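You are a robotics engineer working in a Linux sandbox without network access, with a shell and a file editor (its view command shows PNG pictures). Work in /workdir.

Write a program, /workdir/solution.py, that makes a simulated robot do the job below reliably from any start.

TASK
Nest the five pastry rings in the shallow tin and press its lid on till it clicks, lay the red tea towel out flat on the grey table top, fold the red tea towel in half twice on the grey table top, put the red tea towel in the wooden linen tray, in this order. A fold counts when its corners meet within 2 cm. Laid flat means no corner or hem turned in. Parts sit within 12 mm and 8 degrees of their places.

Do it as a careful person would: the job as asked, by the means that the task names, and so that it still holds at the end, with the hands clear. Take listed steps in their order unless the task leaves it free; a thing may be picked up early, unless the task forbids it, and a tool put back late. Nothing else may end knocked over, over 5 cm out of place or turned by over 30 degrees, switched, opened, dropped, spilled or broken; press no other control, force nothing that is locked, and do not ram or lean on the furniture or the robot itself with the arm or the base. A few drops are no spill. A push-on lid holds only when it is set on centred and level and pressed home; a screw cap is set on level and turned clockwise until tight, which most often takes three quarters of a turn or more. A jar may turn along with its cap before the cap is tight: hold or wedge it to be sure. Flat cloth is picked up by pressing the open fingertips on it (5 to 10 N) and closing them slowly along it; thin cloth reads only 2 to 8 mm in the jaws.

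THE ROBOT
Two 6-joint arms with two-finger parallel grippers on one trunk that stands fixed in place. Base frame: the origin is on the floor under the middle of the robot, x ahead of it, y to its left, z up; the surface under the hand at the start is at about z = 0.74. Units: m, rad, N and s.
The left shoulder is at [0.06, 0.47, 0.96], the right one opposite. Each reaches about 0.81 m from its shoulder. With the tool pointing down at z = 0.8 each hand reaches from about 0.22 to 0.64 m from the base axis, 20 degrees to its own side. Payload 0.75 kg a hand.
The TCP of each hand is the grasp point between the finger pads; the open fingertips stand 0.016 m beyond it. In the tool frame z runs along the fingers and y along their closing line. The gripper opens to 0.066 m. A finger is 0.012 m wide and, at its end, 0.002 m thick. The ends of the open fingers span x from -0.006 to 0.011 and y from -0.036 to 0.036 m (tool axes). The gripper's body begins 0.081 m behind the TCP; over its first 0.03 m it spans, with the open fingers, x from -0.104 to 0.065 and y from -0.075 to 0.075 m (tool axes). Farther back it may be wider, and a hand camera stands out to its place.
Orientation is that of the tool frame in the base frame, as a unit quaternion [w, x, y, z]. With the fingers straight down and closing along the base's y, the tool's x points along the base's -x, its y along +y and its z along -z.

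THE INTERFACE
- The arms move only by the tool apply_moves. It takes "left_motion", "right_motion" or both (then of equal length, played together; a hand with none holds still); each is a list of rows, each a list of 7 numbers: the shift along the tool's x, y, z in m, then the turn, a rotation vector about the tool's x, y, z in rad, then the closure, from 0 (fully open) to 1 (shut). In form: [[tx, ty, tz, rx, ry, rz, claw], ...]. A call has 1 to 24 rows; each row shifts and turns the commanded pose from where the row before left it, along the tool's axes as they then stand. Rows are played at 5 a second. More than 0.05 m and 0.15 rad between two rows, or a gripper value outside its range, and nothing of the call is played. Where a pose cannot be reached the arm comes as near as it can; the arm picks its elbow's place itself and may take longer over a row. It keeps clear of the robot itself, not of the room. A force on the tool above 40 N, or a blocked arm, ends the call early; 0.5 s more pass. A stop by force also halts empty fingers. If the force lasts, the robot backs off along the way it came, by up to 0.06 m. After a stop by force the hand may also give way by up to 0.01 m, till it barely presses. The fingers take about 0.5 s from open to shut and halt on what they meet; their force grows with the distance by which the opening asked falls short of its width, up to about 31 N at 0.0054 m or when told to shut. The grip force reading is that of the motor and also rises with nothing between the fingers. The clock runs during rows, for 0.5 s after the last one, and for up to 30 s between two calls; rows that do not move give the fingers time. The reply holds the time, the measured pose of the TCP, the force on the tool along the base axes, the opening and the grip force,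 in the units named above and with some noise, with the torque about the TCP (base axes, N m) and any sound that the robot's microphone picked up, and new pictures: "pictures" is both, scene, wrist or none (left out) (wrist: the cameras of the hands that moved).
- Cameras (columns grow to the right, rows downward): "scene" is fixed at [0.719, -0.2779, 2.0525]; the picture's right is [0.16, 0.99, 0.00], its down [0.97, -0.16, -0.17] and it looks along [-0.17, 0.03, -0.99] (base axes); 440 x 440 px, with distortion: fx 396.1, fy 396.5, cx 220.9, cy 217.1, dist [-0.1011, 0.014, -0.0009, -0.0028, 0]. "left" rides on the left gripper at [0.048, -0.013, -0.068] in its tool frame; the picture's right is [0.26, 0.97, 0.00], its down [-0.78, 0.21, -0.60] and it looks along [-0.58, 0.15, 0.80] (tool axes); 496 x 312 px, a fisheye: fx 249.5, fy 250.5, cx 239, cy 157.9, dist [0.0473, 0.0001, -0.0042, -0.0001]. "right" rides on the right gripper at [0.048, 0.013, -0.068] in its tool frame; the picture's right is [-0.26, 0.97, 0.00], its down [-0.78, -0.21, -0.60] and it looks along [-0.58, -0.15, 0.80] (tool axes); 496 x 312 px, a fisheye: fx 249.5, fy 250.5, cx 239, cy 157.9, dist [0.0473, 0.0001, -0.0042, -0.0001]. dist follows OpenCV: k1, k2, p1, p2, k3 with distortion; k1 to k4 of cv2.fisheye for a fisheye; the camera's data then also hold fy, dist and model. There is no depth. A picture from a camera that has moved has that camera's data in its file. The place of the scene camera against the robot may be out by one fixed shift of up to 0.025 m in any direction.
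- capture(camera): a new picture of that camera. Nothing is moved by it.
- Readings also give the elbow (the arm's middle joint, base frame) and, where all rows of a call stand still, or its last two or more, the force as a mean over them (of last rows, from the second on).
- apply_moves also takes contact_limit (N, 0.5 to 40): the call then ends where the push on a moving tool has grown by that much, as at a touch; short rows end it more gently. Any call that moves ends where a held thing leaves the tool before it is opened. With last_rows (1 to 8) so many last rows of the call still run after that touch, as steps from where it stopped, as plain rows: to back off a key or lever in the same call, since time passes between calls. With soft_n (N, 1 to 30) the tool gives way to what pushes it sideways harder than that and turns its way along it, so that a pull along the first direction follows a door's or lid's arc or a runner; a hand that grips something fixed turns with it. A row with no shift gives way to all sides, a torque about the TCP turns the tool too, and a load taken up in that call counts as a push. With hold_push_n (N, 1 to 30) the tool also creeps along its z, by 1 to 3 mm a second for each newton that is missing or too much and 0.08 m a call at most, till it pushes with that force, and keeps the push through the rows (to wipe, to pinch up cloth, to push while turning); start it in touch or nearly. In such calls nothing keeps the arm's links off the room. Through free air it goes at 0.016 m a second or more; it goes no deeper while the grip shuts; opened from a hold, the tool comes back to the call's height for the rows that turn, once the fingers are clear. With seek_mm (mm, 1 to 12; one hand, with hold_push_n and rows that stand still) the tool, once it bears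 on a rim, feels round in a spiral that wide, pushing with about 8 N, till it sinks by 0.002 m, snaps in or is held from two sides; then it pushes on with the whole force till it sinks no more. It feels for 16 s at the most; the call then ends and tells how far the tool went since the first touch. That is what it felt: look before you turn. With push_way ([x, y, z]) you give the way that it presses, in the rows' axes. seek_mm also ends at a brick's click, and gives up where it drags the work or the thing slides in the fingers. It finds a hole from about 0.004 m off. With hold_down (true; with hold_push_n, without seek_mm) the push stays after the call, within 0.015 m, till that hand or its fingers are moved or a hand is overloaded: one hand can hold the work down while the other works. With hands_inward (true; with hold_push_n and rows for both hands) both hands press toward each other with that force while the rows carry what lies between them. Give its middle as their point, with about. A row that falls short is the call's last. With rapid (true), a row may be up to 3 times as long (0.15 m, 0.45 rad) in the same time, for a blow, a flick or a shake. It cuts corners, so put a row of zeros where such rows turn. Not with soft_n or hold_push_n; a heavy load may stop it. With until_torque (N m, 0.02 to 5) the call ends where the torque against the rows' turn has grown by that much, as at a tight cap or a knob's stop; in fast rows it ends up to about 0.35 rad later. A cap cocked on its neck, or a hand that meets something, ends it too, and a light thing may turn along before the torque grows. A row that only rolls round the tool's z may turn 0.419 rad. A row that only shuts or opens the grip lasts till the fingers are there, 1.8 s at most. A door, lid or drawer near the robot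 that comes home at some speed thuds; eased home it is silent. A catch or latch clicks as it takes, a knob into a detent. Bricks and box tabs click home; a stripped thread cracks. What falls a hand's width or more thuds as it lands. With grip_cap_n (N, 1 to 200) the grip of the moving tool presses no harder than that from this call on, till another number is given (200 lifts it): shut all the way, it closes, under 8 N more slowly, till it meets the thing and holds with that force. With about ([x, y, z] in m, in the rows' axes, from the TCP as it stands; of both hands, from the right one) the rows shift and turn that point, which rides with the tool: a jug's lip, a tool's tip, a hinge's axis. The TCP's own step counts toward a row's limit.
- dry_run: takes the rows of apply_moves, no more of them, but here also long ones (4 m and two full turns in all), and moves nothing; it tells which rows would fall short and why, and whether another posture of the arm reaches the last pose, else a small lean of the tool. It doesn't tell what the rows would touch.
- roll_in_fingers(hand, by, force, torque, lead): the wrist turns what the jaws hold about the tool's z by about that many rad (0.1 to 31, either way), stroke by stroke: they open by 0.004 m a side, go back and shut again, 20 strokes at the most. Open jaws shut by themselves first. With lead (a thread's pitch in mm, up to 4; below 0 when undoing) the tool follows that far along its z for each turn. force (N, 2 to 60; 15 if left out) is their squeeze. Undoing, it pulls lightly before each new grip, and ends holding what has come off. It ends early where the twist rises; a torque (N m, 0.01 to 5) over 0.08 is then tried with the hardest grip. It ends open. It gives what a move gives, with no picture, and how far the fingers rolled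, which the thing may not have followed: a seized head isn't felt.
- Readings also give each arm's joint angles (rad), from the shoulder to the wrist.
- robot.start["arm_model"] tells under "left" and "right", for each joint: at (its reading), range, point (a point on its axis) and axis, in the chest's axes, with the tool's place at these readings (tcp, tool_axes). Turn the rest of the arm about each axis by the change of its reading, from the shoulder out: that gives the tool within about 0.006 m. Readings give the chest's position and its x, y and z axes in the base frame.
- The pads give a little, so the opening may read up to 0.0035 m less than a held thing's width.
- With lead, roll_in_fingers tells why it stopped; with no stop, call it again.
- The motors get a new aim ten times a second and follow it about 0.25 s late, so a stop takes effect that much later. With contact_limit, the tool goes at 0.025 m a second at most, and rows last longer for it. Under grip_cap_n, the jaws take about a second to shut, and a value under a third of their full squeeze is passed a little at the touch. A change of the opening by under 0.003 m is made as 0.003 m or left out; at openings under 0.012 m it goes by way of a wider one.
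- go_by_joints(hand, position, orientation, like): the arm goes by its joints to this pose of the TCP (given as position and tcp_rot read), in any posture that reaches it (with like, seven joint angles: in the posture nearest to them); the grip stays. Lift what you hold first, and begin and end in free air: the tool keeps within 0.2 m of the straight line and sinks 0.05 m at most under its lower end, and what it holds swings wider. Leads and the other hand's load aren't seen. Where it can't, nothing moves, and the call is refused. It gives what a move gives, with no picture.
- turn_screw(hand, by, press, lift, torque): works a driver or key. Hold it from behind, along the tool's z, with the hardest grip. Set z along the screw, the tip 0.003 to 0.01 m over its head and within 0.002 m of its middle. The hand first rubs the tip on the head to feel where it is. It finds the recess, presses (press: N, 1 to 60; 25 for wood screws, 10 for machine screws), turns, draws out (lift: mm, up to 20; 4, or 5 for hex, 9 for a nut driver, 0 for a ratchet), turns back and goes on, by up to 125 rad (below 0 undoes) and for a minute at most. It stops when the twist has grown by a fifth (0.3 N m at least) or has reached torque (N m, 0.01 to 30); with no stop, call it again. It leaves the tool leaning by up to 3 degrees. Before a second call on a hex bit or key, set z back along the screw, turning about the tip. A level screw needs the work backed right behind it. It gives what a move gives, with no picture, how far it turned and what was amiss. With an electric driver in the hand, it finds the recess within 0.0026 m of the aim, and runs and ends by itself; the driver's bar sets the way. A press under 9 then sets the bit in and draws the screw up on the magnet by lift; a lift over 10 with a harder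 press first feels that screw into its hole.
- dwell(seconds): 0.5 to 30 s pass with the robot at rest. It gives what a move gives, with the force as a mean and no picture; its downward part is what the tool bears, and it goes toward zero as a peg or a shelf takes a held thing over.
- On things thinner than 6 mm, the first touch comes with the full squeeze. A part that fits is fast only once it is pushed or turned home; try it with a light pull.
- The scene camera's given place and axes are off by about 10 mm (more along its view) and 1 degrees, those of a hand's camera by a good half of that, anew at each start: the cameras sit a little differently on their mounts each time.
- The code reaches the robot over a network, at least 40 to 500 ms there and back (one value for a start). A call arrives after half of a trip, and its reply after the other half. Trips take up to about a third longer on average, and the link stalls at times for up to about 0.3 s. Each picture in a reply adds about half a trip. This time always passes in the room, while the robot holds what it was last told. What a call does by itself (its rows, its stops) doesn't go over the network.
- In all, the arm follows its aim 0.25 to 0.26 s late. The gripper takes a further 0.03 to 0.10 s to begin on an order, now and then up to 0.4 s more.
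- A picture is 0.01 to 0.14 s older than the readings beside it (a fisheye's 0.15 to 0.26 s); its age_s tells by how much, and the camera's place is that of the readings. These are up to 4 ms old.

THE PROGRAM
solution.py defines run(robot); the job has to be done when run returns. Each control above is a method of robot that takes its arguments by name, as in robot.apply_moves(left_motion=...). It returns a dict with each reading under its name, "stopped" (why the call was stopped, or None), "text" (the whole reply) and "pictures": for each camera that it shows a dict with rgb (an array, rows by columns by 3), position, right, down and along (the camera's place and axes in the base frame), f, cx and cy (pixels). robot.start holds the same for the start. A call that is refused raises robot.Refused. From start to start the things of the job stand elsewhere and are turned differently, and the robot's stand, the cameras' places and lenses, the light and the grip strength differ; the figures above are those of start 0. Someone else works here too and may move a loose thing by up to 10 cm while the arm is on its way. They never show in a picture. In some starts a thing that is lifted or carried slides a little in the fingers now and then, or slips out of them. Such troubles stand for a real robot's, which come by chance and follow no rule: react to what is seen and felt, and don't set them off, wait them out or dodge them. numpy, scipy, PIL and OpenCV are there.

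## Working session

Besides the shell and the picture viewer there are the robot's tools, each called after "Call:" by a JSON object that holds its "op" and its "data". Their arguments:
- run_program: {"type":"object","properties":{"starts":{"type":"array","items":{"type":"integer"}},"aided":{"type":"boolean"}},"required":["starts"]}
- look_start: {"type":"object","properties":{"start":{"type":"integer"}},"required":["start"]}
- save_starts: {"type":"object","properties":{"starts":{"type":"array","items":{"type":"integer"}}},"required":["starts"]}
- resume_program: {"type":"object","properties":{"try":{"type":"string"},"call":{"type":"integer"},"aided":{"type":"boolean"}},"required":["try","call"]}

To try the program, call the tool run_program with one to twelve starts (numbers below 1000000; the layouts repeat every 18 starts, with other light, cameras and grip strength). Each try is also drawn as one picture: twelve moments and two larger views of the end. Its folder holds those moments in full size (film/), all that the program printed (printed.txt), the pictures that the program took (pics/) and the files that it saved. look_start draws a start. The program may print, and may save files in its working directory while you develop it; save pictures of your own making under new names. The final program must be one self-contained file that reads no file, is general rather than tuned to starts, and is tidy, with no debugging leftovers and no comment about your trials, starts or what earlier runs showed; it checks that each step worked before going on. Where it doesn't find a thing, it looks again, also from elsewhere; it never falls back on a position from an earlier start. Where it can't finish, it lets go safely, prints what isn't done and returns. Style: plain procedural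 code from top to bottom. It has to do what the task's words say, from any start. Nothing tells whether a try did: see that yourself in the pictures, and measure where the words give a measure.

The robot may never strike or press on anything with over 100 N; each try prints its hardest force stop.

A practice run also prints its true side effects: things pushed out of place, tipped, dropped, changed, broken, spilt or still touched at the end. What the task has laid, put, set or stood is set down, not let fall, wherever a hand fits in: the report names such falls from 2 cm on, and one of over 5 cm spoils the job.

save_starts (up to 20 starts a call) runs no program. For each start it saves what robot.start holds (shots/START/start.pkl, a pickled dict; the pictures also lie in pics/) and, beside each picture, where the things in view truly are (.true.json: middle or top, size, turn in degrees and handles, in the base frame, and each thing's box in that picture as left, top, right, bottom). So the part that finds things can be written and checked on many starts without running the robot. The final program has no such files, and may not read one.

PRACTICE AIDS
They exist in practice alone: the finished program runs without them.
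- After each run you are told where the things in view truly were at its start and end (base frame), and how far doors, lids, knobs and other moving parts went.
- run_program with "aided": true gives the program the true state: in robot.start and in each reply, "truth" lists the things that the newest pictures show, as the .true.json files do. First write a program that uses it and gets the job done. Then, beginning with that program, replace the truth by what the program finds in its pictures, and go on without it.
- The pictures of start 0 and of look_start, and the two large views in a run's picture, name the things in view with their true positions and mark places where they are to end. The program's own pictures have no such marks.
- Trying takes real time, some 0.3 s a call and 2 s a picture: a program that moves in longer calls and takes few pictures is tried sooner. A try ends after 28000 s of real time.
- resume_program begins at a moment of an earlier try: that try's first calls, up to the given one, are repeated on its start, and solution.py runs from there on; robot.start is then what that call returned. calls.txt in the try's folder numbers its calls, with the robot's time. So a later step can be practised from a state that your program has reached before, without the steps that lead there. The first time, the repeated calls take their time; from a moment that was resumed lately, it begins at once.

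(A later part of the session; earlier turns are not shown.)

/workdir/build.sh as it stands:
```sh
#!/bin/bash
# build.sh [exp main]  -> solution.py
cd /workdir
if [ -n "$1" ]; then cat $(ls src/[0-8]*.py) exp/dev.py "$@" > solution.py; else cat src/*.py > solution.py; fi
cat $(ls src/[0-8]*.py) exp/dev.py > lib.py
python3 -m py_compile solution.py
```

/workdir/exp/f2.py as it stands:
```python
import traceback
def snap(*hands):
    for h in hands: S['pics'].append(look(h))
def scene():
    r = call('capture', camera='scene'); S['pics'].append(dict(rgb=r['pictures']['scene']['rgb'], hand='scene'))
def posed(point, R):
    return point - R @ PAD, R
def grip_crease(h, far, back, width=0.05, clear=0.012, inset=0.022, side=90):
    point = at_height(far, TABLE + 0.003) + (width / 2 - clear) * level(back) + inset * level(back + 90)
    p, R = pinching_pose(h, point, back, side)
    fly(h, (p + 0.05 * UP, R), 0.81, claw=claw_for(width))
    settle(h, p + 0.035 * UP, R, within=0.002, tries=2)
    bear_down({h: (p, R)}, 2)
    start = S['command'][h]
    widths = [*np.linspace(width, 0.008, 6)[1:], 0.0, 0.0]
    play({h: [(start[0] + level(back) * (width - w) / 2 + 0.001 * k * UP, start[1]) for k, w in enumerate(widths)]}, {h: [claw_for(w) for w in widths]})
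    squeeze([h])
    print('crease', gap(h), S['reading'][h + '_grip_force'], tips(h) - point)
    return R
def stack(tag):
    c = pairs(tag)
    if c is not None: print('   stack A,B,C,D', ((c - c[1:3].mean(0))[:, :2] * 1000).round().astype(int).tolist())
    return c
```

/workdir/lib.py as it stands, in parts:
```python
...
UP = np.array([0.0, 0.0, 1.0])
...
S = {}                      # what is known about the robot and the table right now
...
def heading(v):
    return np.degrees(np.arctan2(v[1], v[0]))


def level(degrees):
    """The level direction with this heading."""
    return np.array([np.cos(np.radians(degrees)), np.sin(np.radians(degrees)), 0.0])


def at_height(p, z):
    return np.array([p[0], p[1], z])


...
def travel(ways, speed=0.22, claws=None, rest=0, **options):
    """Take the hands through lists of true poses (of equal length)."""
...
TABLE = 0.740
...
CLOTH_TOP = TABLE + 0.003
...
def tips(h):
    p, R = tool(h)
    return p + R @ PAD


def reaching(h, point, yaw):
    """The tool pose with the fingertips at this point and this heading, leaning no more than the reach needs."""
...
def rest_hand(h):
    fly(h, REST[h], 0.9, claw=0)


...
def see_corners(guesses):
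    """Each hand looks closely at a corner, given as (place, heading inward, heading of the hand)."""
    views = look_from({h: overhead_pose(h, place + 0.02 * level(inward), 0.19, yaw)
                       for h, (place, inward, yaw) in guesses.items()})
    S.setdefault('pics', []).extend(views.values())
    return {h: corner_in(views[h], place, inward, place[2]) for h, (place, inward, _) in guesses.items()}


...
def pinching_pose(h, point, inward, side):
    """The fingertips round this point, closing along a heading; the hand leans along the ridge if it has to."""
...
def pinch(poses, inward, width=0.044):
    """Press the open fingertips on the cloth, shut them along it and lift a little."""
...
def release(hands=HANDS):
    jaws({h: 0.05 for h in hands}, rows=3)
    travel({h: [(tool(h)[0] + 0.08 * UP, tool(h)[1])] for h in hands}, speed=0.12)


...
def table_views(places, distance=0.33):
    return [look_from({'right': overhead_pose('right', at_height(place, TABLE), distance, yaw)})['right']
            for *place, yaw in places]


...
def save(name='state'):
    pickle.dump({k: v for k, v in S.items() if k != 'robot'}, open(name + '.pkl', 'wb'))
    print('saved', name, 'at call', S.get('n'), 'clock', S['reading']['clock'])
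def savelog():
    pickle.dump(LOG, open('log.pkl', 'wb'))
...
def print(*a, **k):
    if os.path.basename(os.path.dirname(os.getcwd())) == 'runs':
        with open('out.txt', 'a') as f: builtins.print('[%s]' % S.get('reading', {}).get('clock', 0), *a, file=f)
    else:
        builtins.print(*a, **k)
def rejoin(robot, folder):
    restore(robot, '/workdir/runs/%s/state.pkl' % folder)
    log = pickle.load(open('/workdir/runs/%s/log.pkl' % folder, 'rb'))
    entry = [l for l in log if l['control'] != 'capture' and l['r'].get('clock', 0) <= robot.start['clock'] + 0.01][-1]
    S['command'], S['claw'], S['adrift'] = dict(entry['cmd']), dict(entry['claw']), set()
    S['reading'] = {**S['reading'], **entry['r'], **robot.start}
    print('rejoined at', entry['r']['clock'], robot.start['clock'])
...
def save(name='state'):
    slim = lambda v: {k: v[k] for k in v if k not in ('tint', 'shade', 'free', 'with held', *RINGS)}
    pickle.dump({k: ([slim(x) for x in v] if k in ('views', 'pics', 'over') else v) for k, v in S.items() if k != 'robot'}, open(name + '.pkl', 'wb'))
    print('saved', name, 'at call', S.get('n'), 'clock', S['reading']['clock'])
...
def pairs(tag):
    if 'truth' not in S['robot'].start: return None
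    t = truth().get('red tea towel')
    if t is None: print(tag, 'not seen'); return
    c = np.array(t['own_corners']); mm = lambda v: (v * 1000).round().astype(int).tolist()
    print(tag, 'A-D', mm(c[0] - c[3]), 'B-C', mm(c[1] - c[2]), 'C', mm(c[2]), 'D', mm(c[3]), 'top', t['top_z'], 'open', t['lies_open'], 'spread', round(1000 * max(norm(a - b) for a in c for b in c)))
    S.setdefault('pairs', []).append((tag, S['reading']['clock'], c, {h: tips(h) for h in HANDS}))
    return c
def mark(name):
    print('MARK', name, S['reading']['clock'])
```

View /workdir/v/a.png

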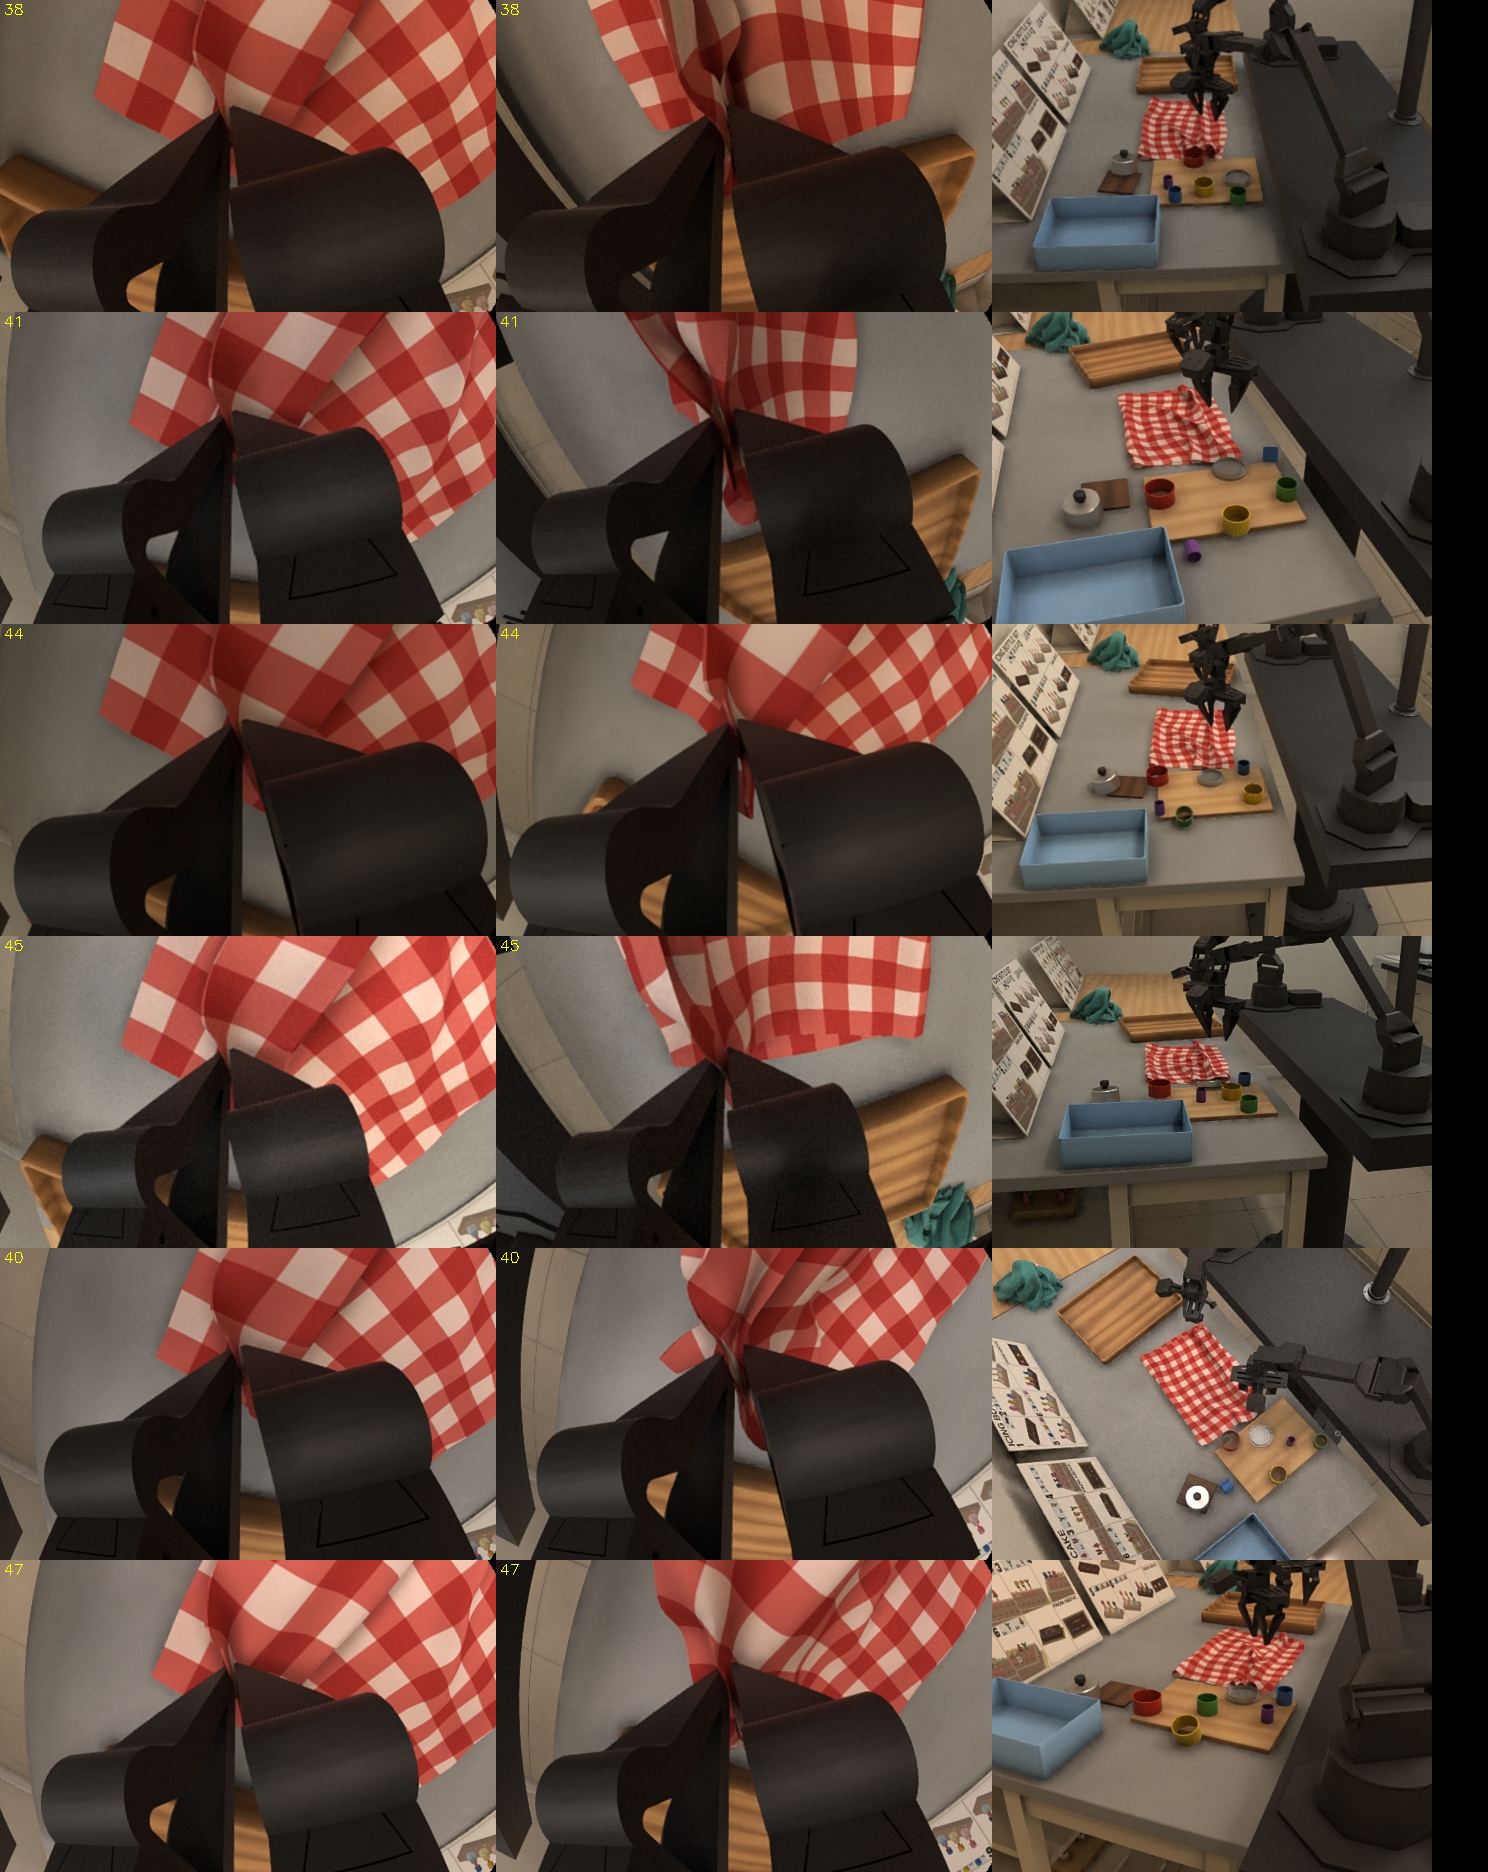

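```bash
cd /workdir
grep -n ' 89\.[0-9] ' runs/075_start47/calls.txt; cat > exp/e57.py <<'E'
def arch(h, start, end, height, R0, R1, speed=0.15):
    way = [(0.22, 0.55), (0.42, 0.92), (0.55, 1.0), (0.68, 0.85), (0.88, 0.35), (1.0, 0.0)]
    yaw0, yaw1 = R0, R1
    travel({h: [reaching(h, start + t * (end - start) + z * height * UP, yaw0 + t * (yaw1 - yaw0)) for t, z in way]}, speed=speed, rest=1)
def look_over(point, yaw=20, distance=0.27):
    S['pics'] += table_views([(point[0], point[1], yaw)], distance)
    return S['pics'][-1]
def crease_over(D, C, variant):
    h = 'right'
    far, inward, score = see_corners({h: (C + [0.235, 0, 0.01], 135, 0)})[h]
    left = heading(D - C); ahead = left - 90
    print('far', far, inward, score, 'left', left)
    if variant == 0:
        width, way, point, side = 0.05, ahead + 180, far + 0.013 * level(ahead + 180) + 0.022 * level(left), -90
        mirror = 0.035, 0.03
    elif variant == 1:
        width, way, point, side = 0.064, left, far + 0.042 * level(left) + 0.018 * level(ahead + 180), -90
        mirror = 0.018, 0.065
    else:
        width, way, point, side = 0.064, left + 45, far + 0.04 * level(left + 45), -90
        mirror = 0.045, 0.045
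    pinch({h: pinching_pose(h, at_height(point, CLOTH_TOP), way, side)}, {h: level(way)}, width)
    pairs('R pinched'); snap(h)
    start = at_height(tips(h), TABLE + 0.02)
    end = at_height(far + (D - C) - mirror[0] * level(ahead) - mirror[1] * level(left), TABLE + 0.03)
    arch(h, start, end, 0.11, way + side, way + side)
    pairs('R over'); snap(h)
    release([h])
    c = pairs('R laid'); look_over((D + C) / 2 + [0.12, 0.03, 0]); scene()
    return c
def flap(i, D, left, depth, inset, width=0.044):
    h = 'right'
    c = pairs('flap %d' % i)
    tip = at_height(c[i], max(CLOTH_TOP, c[i][2]))
    found, way, score = see_corners({h: (tip, left + 25, 25)})[h]
    print('flap', i, 'true', tip, 'seen', found, way, score)
    pinch({h: pinching_pose(h, at_height(tip, CLOTH_TOP) + depth * level(way), way, -90)}, {h: level(way)}, width)
    pairs('flap pinched'); snap(h)
    start = at_height(tips(h), TABLE + 0.02)
    end = at_height(D + inset * level(left - 135), TABLE + 0.03)
    arch(h, start, end, 0.1, way - 90, left - 45)
    pairs('flap over'); snap(h)
    release([h])
    c = pairs('flap laid'); print('   from D', ((c - c[3]) * 1000).round().astype(int).tolist())
    look_over(D + [0.1, -0.08, 0]); scene()
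def run(robot):
    rejoin(robot, '075_start47'); S['pics'] = []; S['charts'] = []; S['limit'] = 300
    try:
        c = pairs('start')
        D, C = at_height(c[3], CLOTH_TOP), at_height(c[2], CLOTH_TOP)
        rest_hand('left')
        c = crease_over(D, C, 2); mark('R')
        D = at_height(c[3], CLOTH_TOP); left = 90
        flap(1, D, left, 0.029, 0.04)
        flap(2, D, left, 0.036, 0.05)
    except Exception:
        print(traceback.format_exc()[-600:])
    save(); savelog()
E
./build.sh exp/f2.py exp/e57.py
```

```text
47:47 89.6 s apply_moves
48:48 89.7 s capture
49:49 89.9 s capture
```

```bash
cd /workdir && ls src exp | head -120 && wc -l src/*.py && cat exp/e57.py && cat exp/f2.py
```

```text
exp:
base0.py
base1.py
cloth0.py
cloth1.py
cloth2.py
cloth3.py
cloth4.py
cloth5.py
cloth6.py
cloth7.py
dev.py
e1.py
e10.py
e11.py
e12.py
e13.py
e14.py
e15.py
e16.py
e17.py
e18.py
e19.py
e2.py
e20.py
e21.py
e22.py
e23.py
e24.py
e25.py
e26.py
e27.py
e28.py
e29.py
e3.py
e30.py
e31.py
e32.py
e33.py
e34.py
e35.py
e36.py
e4.py
e40.py
e41.py
e42.py
e43.py
e44.py
e5.py
e50.py
e51.py
e52.py
e53.py
e54.py
e55.py
e56.py
e57.py
e6.py
e7.py
e8.py
e9.py
f2.py
qf.py
view.py

src:
10_base.py
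20_motion.py
30_camera.py
40_calib.py
45_table.py
50_round.py
60_nest.py
70_cloth.py
80_towel.py
  163 src/10_base.py
  185 src/20_motion.py
  113 src/30_camera.py
  141 src/40_calib.py
   67 src/45_table.py
  232 src/50_round.py
  472 src/60_nest.py
  299 src/70_cloth.py
  196 src/80_towel.py
 1868 total
def arch(h, start, end, height, R0, R1, speed=0.15):
    way = [(0.22, 0.55), (0.42, 0.92), (0.55, 1.0), (0.68, 0.85), (0.88, 0.35), (1.0, 0.0)]
    yaw0, yaw1 = R0, R1
    travel({h: [reaching(h, start + t * (end - start) + z * height * UP, yaw0 + t * (yaw1 - yaw0)) for t, z in way]}, speed=speed, rest=1)
def look_over(point, yaw=20, distance=0.27):
    S['pics'] += table_views([(point[0], point[1], yaw)], distance)
    return S['pics'][-1]
def crease_over(D, C, variant):
    h = 'right'
    far, inward, score = see_corners({h: (C + [0.235, 0, 0.01], 135, 0)})[h]
    left = heading(D - C); ahead = left - 90
    print('far', far, inward, score, 'left', left)
    if variant == 0:
        width, way, point, side = 0.05, ahead + 180, far + 0.013 * level(ahead + 180) + 0.022 * level(left), -90
        mirror = 0.035, 0.03
    elif variant == 1:
        width, way, point, side = 0.064, left, far + 0.042 * level(left) + 0.018 * level(ahead + 180), -90
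        mirror = 0.018, 0.065
    else:
        width, way, point, side = 0.064, left + 45, far + 0.04 * level(left + 45), -90
        mirror = 0.045, 0.045
    pinch({h: pinching_pose(h, at_height(point, CLOTH_TOP), way, side)}, {h: level(way)}, width)
    pairs('R pinched'); snap(h)
    start = at_height(tips(h), TABLE + 0.02)
    end = at_height(far + (D - C) - mirror[0] * level(ahead) - mirror[1] * level(left), TABLE + 0.03)
    arch(h, start, end, 0.11, way + side, way + side)
    pairs('R over'); snap(h)
    release([h])
    c = pairs('R laid'); look_over((D + C) / 2 + [0.12, 0.03, 0]); scene()
    return c
def flap(i, D, left, depth, inset, width=0.044):
    h = 'right'
    c = pairs('flap %d' % i)
    tip = at_height(c[i], max(CLOTH_TOP, c[i][2]))
    found, way, score = see_corners({h: (tip, left + 25, 25)})[h]
    print('flap', i, 'true', tip, 'seen', found, way, score)
    pinch({h: pinching_pose(h, at_height(tip, CLOTH_TOP) + depth * level(way), way, -90)}, {h: level(way)}, width)
    pairs('flap pinched'); snap(h)
    start = at_height(tips(h), TABLE + 0.02)
    end = at_height(D + inset * level(left - 135), TABLE + 0.03)
    arch(h, start, end, 0.1, way - 90, left - 45)
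    pairs('flap over'); snap(h)
    release([h])
    c = pairs('flap laid'); print('   from D', ((c - c[3]) * 1000).round().astype(int).tolist())
    look_over(D + [0.1, -0.08, 0]); scene()
def run(robot):
    rejoin(robot, '075_start47'); S['pics'] = []; S['charts'] = []; S['limit'] = 300
    try:
        c = pairs('start')
        D, C = at_height(c[3], CLOTH_TOP), at_height(c[2], CLOTH_TOP)
        rest_hand('left')
        c = crease_over(D, C, 2); mark('R')
        D = at_height(c[3], CLOTH_TOP); left = 90
        flap(1, D, left, 0.029, 0.04)
        flap(2, D, left, 0.036, 0.05)
    except Exception:
        print(traceback.format_exc()[-600:])
    save(); savelog()
import traceback
def snap(*hands):
    for h in hands: S['pics'].append(look(h))
def scene():
    r = call('capture', camera='scene'); S['pics'].append(dict(rgb=r['pictures']['scene']['rgb'], hand='scene'))
def posed(point, R):
    return point - R @ PAD, R
def grip_crease(h, far, back, width=0.05, clear=0.012, inset=0.022, side=90):
    point = at_height(far, TABLE + 0.003) + (width / 2 - clear) * level(back) + inset * level(back + 90)
    p, R = pinching_pose(h, point, back, side)
    fly(h, (p + 0.05 * UP, R), 0.81, claw=claw_for(width))
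    settle(h, p + 0.035 * UP, R, within=0.002, tries=2)
    bear_down({h: (p, R)}, 2)
    start = S['command'][h]
    widths = [*np.linspace(width, 0.008, 6)[1:], 0.0, 0.0]
    play({h: [(start[0] + level(back) * (width - w) / 2 + 0.001 * k * UP, start[1]) for k, w in enumerate(widths)]}, {h: [claw_for(w) for w in widths]})
    squeeze([h])
    print('crease', gap(h), S['reading'][h + '_grip_force'], tips(h) - point)
    return R
def stack(tag):
    c = pairs(tag)
    if c is not None: print('   stack A,B,C,D', ((c - c[1:3].mean(0))[:, :2] * 1000).round().astype(int).tolist())
    return c
```

```bash
cd /workdir && cat src/70_cloth.py
```

```text
# ---------------------------------------------------------------- seeing the towel

TOWEL = np.array([0.51, 0.35])
CLOTH_TOP = TABLE + 0.003


def cloth_pixels(view, points, step):
    """For points of a level plane: whether this picture shows them, and whether it shows the towel there."""
    uv = project(view, points)
    t, light = sample(view['tint'], uv), np.exp(sample(view['shade'], uv)[..., 1]) - 25
    redness = cv2.GaussianBlur(t[..., 0] + 0.6 * t[..., 1], (0, 0), 0.0008 / step)
    seen = sample(view['free'], uv) > 0.99
    red = cv2.morphologyEx(((redness > 0.33) & seen & (t[..., 1] > -0.45)).astype(np.uint8), cv2.MORPH_OPEN, disc(1))
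    near = seen & (cv2.dilate(red, disc(int(0.022 / step))) > 0)
    grey = near & (np.abs(redness) < 0.04)
    table = np.percentile(light[grey], 60) if grey.any() else 0
    pale = near & (redness > 0.05) & (t[..., 1] > -0.17) & (light > 1.06 * table)
    cloth = cv2.morphologyEx(((red > 0) | pale).astype(np.uint8), cv2.MORPH_CLOSE, disc(int(0.004 / step)))
    cloth = cv2.morphologyEx(ndimage.binary_fill_holes(cloth).astype(np.uint8), cv2.MORPH_OPEN, disc(int(0.002 / step)))
    dark = cv2.dilate(((light < 0.45 * table) & (cloth == 0)).astype(np.uint8), disc(2))
    return seen & (dark == 0), cloth


def chart(views, low, high, z=CLOTH_TOP, step=0.001):
    """A map of a level plane: 1 on the towel, 0 off it and 0.5 where no picture tells."""
    points = plane(low, high, z, step)
    total, weights = 0.5e-9, 1e-9
    for view in views:
        seen, cloth = cloth_pixels(view, points, step)
        ray = view['place'] - points
        weight = seen * (ray[..., 2] / norm(ray) ** 3) ** 2
        total, weights = total + weight * cloth, weights + weight
    return dict(points=points, step=step, cloth=(total / weights).astype(np.float32))


def on_chart(plan, points):
    return sample(plan['cloth'], ((points[..., :2] - plan['points'][0, 0, :2]) / plan['step'])[..., ::-1], 0.5)


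def find_corner(plan, guess, inward, radius=0.04):
    """The towel's corner near this place that opens about this way: its tip, its middle heading and a score."""
    plan = dict(plan, cloth=cv2.GaussianBlur(plan['cloth'], (0, 0), 0.0015 / plan['step']))
    along = np.arange(0.004, 0.05, 0.003)[:, None]

    def score(tip, first, last):
        total = 0
        for way, side in ((first, 90), (last, -90)):
            hem = tip[..., None, :] + along * level(way)
            for offset in (0.003, 0.012, -0.003, -0.012):
                total = total + np.sign(offset) * on_chart(plan, hem + offset * level(way + side)).mean(-1) / 4
        return total

    tips = plane(guess - radius, guess + radius, plan['points'][0, 0, 2], 0.003).reshape(-1, 3)
    ways = inward + np.arange(-48, 49, 8)
    scores = np.array([score(tips, way - 45, way + 45) for way in ways])
    i, j = np.unravel_index(scores.argmax(), scores.shape)
    start = np.r_[1000 * tips[j, :2], ways[i] - 45, ways[i] + 45]
    fit = minimize(lambda x: 2e-4 * (x[3] - x[2] - 90) ** 2 - score(at_height(x / 1000, 0), x[2], x[3]), start,
                   method='Nelder-Mead', options=dict(initial_simplex=np.r_[[start], start + 3 * np.eye(4)], xatol=0.1))
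    corner = at_height(fit.x / 1000, tips[0, 2]), fit.x[2:].mean(), -fit.fun
    keep_chart(plan, [corner])
    return corner


def towel_outline(plan):
    """The points of the largest patch of towel on a map."""
    labels, count = ndimage.label(plan['cloth'] > 0.6)
    sizes = np.bincount(labels.ravel())[1:]
    if not count or sizes.max() * plan['step'] ** 2 < 0.01:
        raise Trouble('the towel was not found')
    return plan['points'][labels == 1 + sizes.argmax()]


def outermost(points, way):
    return points[np.argmax(points @ level(way))]


def find_back(views):
    """How far ahead the table top is clear: up to the first shadow and edge that run across it."""
    points = plane((0.66, -0.32), (0.86, 0.04), TABLE, 0.002)
    shade = mosaic(views, points, lambda view: view['shade'][..., 2])
    edges = np.median(np.abs(shade[4:] - shade[:-4]) * (shade[4:] * shade[:-4] > 0), axis=1)
    return points[2 + np.argmax(np.r_[edges[:-1] > 0.045, True]), 0, 0] + 0.018


# ---------------------------------------------------------------- handling cloth

PAD = np.array([PAD_X, 0.0, TIP])       # the middle between the fingertips, in the tool's axes
REST = {'left': (np.array([0.30, 0.24, 0.97]), hand_axes(-40)), 'right': (np.array([0.30, -0.40, 0.97]), hand_axes(20))}


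def tips(h):
    p, R = tool(h)
    return p + R @ PAD


def reaching(h, point, yaw):
    """The tool pose with the fingertips at this point and this heading, leaning no more than the reach needs."""
    outward, best = level(heading(point - shoulder(h))), (-np.inf, None)
    near = norm((point - shoulder(h))[:2]) < 0.6 and point[0] < 0.3
    for tilt in np.radians(np.arange(0, 112, 2)):
        z = np.sin(tilt) * (level(180) if near and point[2] < 0.9 else outward) - np.cos(tilt) * UP
        y = unit(np.cross(level(yaw), z))
        R = np.array([np.cross(y, z), y, z]).T
        best = max(best, (slack(h, point - R @ PAD, R), (point - R @ PAD, R)), key=lambda choice: choice[0])
        if best[0] > 0.1:
            break
    return best[1]


def rest_hand(h):
    fly(h, REST[h], 0.9, claw=0)


def overhead_pose(h, point, distance, yaw):
    """A pose from which the hand's camera sees a point as nearly from straight above as the arm allows."""
    choices = []
    for turn in (0, -20, 20, -40, 40):
        for tilt in range(-25, 41, 5):
            R = hand_axes(yaw + turn, tilt)
            choices.append((abs(turn) / 40 + (tilt + 25) / 20, (viewing(h, point, R, distance), R), []))
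    return handiest(h, choices)


def look_from(poses):
    reply = fly_both(poses, 0.83, claw=0, rest=2, pictures='wrist')
    return {h: look(h, reply) for h in poses}


def corner_in(view, guess, inward, z=CLOTH_TOP):
    S['charted'] = view
    return find_corner(chart([view], guess - 0.11, guess + 0.11, z), guess, inward)


def see_corners(guesses):
    """Each hand looks closely at a corner, given as (place, heading inward, heading of the hand)."""
    views = look_from({h: overhead_pose(h, place + 0.02 * level(inward), 0.19, yaw)
                       for h, (place, inward, yaw) in guesses.items()})
    S.setdefault('pics', []).extend(views.values())
    return {h: corner_in(views[h], place, inward, place[2]) for h, (place, inward, _) in guesses.items()}


def bear_down(poses, force):
    """Lower the aims below these poses until each tool bears so many newtons more than in free air."""
    aims, lowering = {h: p + 0.002 * UP for h, (p, R) in poses.items()}, list(poses)
    for _ in range(10):
        travel({h: [(aims[h], poses[h][1])] for h in lowering}, speed=0.07)
        for h in list(lowering):
            missing = force + 3.5 - S['reading'][h + '_contact_force'][2]
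            give = 0.0002 + 0.003 * norm((aims[h] - shoulder(h))[:2]) ** 2
            if missing < 1.5 or h in S['adrift']:
                lowering.remove(h)
            else:
                aims[h] = aims[h] - UP * min(missing * give, 0.008)
        if not lowering:
            break
    return aims


def slide(strokes, force=5):
    """Press the shut fingertips on the cloth and draw it along the table, each hand from a start to an end."""
    ways = {h: [reaching(h, start + t * (end - start), 0) for t in (0.0, 0.5, 1.0)] for h, (start, end) in strokes.items()}
    fly_both({h: (way[0][0] + 0.03 * UP, way[0][1]) for h, way in ways.items()}, 0.81, claw=1)
    aims = bear_down({h: way[0] for h, way in ways.items()}, force)
    travel({h: [(p + aims[h] - way[0][0], R) for p, R in way[1:]] for h, way in ways.items()}, speed=0.08)
    travel({h: [(tool(h)[0] + 0.04 * UP, tool(h)[1])] for h in ways})


def work_jaws(hands, widths):
    """Take the fingers through these openings, one a row. The hands stir a little so that no row waits."""
    stirs = [0.001 * (k % 2) * UP for k in range(len(widths))][::-1]
    play({h: [(S['command'][h][0] + stir, S['command'][h][1]) for stir in stirs] for h in hands},
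         {h: [claw_for(w) for w in widths] for h in hands})


def squeeze(hands):
    """Fingers that halt early on cloth are opened a little and shut again until they hold it firmly."""
    for _ in range(3):
        weak = [h for h in hands if S['reading'][h + '_grip_force'] < 14]
        if not weak:
            break
        work_jaws(weak, [max(0.0035, *(gap(h) + 0.0005 for h in weak))] * 2)
        work_jaws(weak, [0.0] * 2)


def has_cloth(h):
    return 0.0008 < gap(h) < 0.012


def pinching_pose(h, point, inward, side):
    """The fingertips round this point, closing along a heading; the hand leans along the ridge if it has to."""
    choices = []
    for tilt in range(-40, 41, 5):
        R = hand_axes(inward + side, tilt)
        choices.append((abs(tilt) / 20, (point - R @ PAD, R), [point - R @ PAD - 0.012 * UP]))
    return handiest(h, choices)


def fingertips(h, inward):
    """The ends of the outer and the inner finger."""
    across = tool(h)[1][:, 1] * np.sign(tool(h)[1][:, 1] @ inward) * (gap(h) / 2 + 0.001)
    return tips(h) - across, tips(h) + across


def rocked(pose, inward, angle):
    """A pose turned about its fingertips; a positive angle lowers the outer finger."""
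    R = rot(angle * np.cross(inward, UP)) @ pose[1]
    return pose[0] + (pose[1] - R) @ PAD, R


def set_fingers(poses, inward, width, force):
    """Press the open fingertips down so that both bear. Returns by how much the inner one stands higher."""
    def rock(angles):
        play({h: [rocked(S['command'][h], inward[h], angle)] for h, angle in angles.items()})
        return {h: np.array(fingertips(h, inward[h]))[:, 2] for h in poses}

    fly_both({h: (p + 0.04 * UP, R) for h, (p, R) in poses.items()}, 0.81, claw=claw_for(width))
    settle_both({h: (p + 0.02 * UP, R) for h, (p, R) in poses.items()})
    bear_down(poses, force)
    on_outer = rock({h: 0.06 for h in poses})
    heights = rock({h: -0.12 for h in poses})
    steps = {h: heights[h][1] - on_outer[h][0] for h in poses}
    for _ in range(4):
        misses = {h: (steps[h] + 0.0002 + heights[h][0] - heights[h][1]) / (width + 0.002) for h in poses}
        if max(np.abs(list(misses.values()))) < 0.005:
            break
        heights = rock(misses)
    print('steps', {h: round(1000 * v, 1) for h, v in steps.items()}, 'off', [((tips(h) - p - R @ PAD) * 1000).round(1) for h, (p, R) in poses.items()])
    return steps


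def pinch(poses, inward, width=0.044):
    """Press the open fingertips on the cloth, shut them along it and lift a little."""
    set_fingers(poses, inward, width, 8)
    work_jaws(poses, [*np.linspace(width, 0.012, 9)[1:], 0.0, 0.0, 0.0])
    squeeze(poses)
    travel({h: [(at_height(p, tool(h)[0][2] + 0.02), R)] for h, (p, R) in poses.items()}, speed=0.08)
    print('pinched', [(h, gap(h), S['reading'][h + '_grip_force']) for h in poses])


def scrape(poses, inward, width=0.05):
    """Pinch up all layers at an edge: the inner finger pins them, the outer one pushes their hems along the table."""
    steps = set_fingers(poses, inward, width, 7)
    pins = {h: fingertips(h, inward[h])[1] for h in poses}
    floor = {h: fingertips(h, inward[h])[0][2] for h in poses}
    start, lead = dict(S['command']), {h: 0.002 * inward[h] for h in poses}
    widths = np.linspace(width, 0.008, 10)
    for first in range(1, 10, 3):
        paths = {}
        for h in poses:
            step = np.clip(steps[h], 0.0, 0.005)
            paths[h] = [rocked((start[h][0] + lead[h] + inward[h] * (width - w) / 2, start[h][1]), inward[h],
                               step / (max(w, 0.016) + 0.002) - step / (width + 0.002)) for w in widths[first:first + 3]]
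            paths[h].append((paths[h][-1][0] - 0.001 * UP, paths[h][-1][1]))
        play(paths, {h: [claw_for(w) for w in widths[first - 1:first + 3]] for h in poses})
        for h in poses:
            outer, inner = fingertips(h, inward[h])
            lead[h] = lead[h] + 0.7 * ((pins[h] - inner) @ inward[h]) * inward[h]
            print(' scrape', h, gap(h), 'pin moved %.1f' % ((inner - pins[h]) @ inward[h] * 1000), 'up %.1f %.1f' % (1000 * (outer[2] - floor[h]), 1000 * (inner - pins[h])[2]), S['reading'][h + '_contact_force'][2])
            S['pics'].append(look(h))
    work_jaws(poses, [0.0, 0.0])
    squeeze(poses)
    travel({h: [(tips(h) + 0.025 * UP - R @ PAD, R)] for h, (p, R) in poses.items()}, speed=0.08)
    print('scraped', [(h, gap(h), S['reading'][h + '_grip_force']) for h in poses])


def holding_poses(marks, half):
    """Poses of both hands that hold an edge, for marks (x, y, z and the heading across the edge) of its middle."""
    poses = {h: [reaching(h, np.array(middle) + half * level(ahead + 90 * SIDE[h]), ahead + S['facing'][h])
                 for *middle, ahead in marks] for h in HANDS}
    return poses


def carry(marks, half, **options):
    """Take the edge that both hands hold through these marks, the hands ending twice half apart."""
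    across = tips('left') - tips('right')
    marks = np.array([[*(tips('left') + tips('right')) / 2, heading(across) - 90], *marks])
    dense = np.concatenate([np.linspace(a, b, int(max(norm(b[:3] - a[:3]) / 0.04, abs(b[3] - a[3]) / 15)) + 2)[1:]
                            for a, b in zip(marks, marks[1:])])
    reply = travel(holding_poses(dense, half), **{'speed': 0.2, **options})
    if not all(has_cloth(h) for h in HANDS):
        raise Trouble('the towel slipped out of the fingers')
    return reply


def sweep(marks, half):
    """Take the held edge through these marks quickly, one a row."""
    paths = {}
    for h, poses in holding_poses(marks, half).items():
        q = [read_joints(h)] + [joints_for(h, *pose) for pose in poses]
        paths[h] = [forward(h, b + friction_lead(h, b, (b - a) / 0.01)) for a, b in zip(q, q[1:])]
    play(paths, rapid=True)


def release(hands=HANDS):
    jaws({h: 0.05 for h in hands}, rows=3)
    travel({h: [(tool(h)[0] + 0.08 * UP, tool(h)[1])] for h in hands}, speed=0.12)
```

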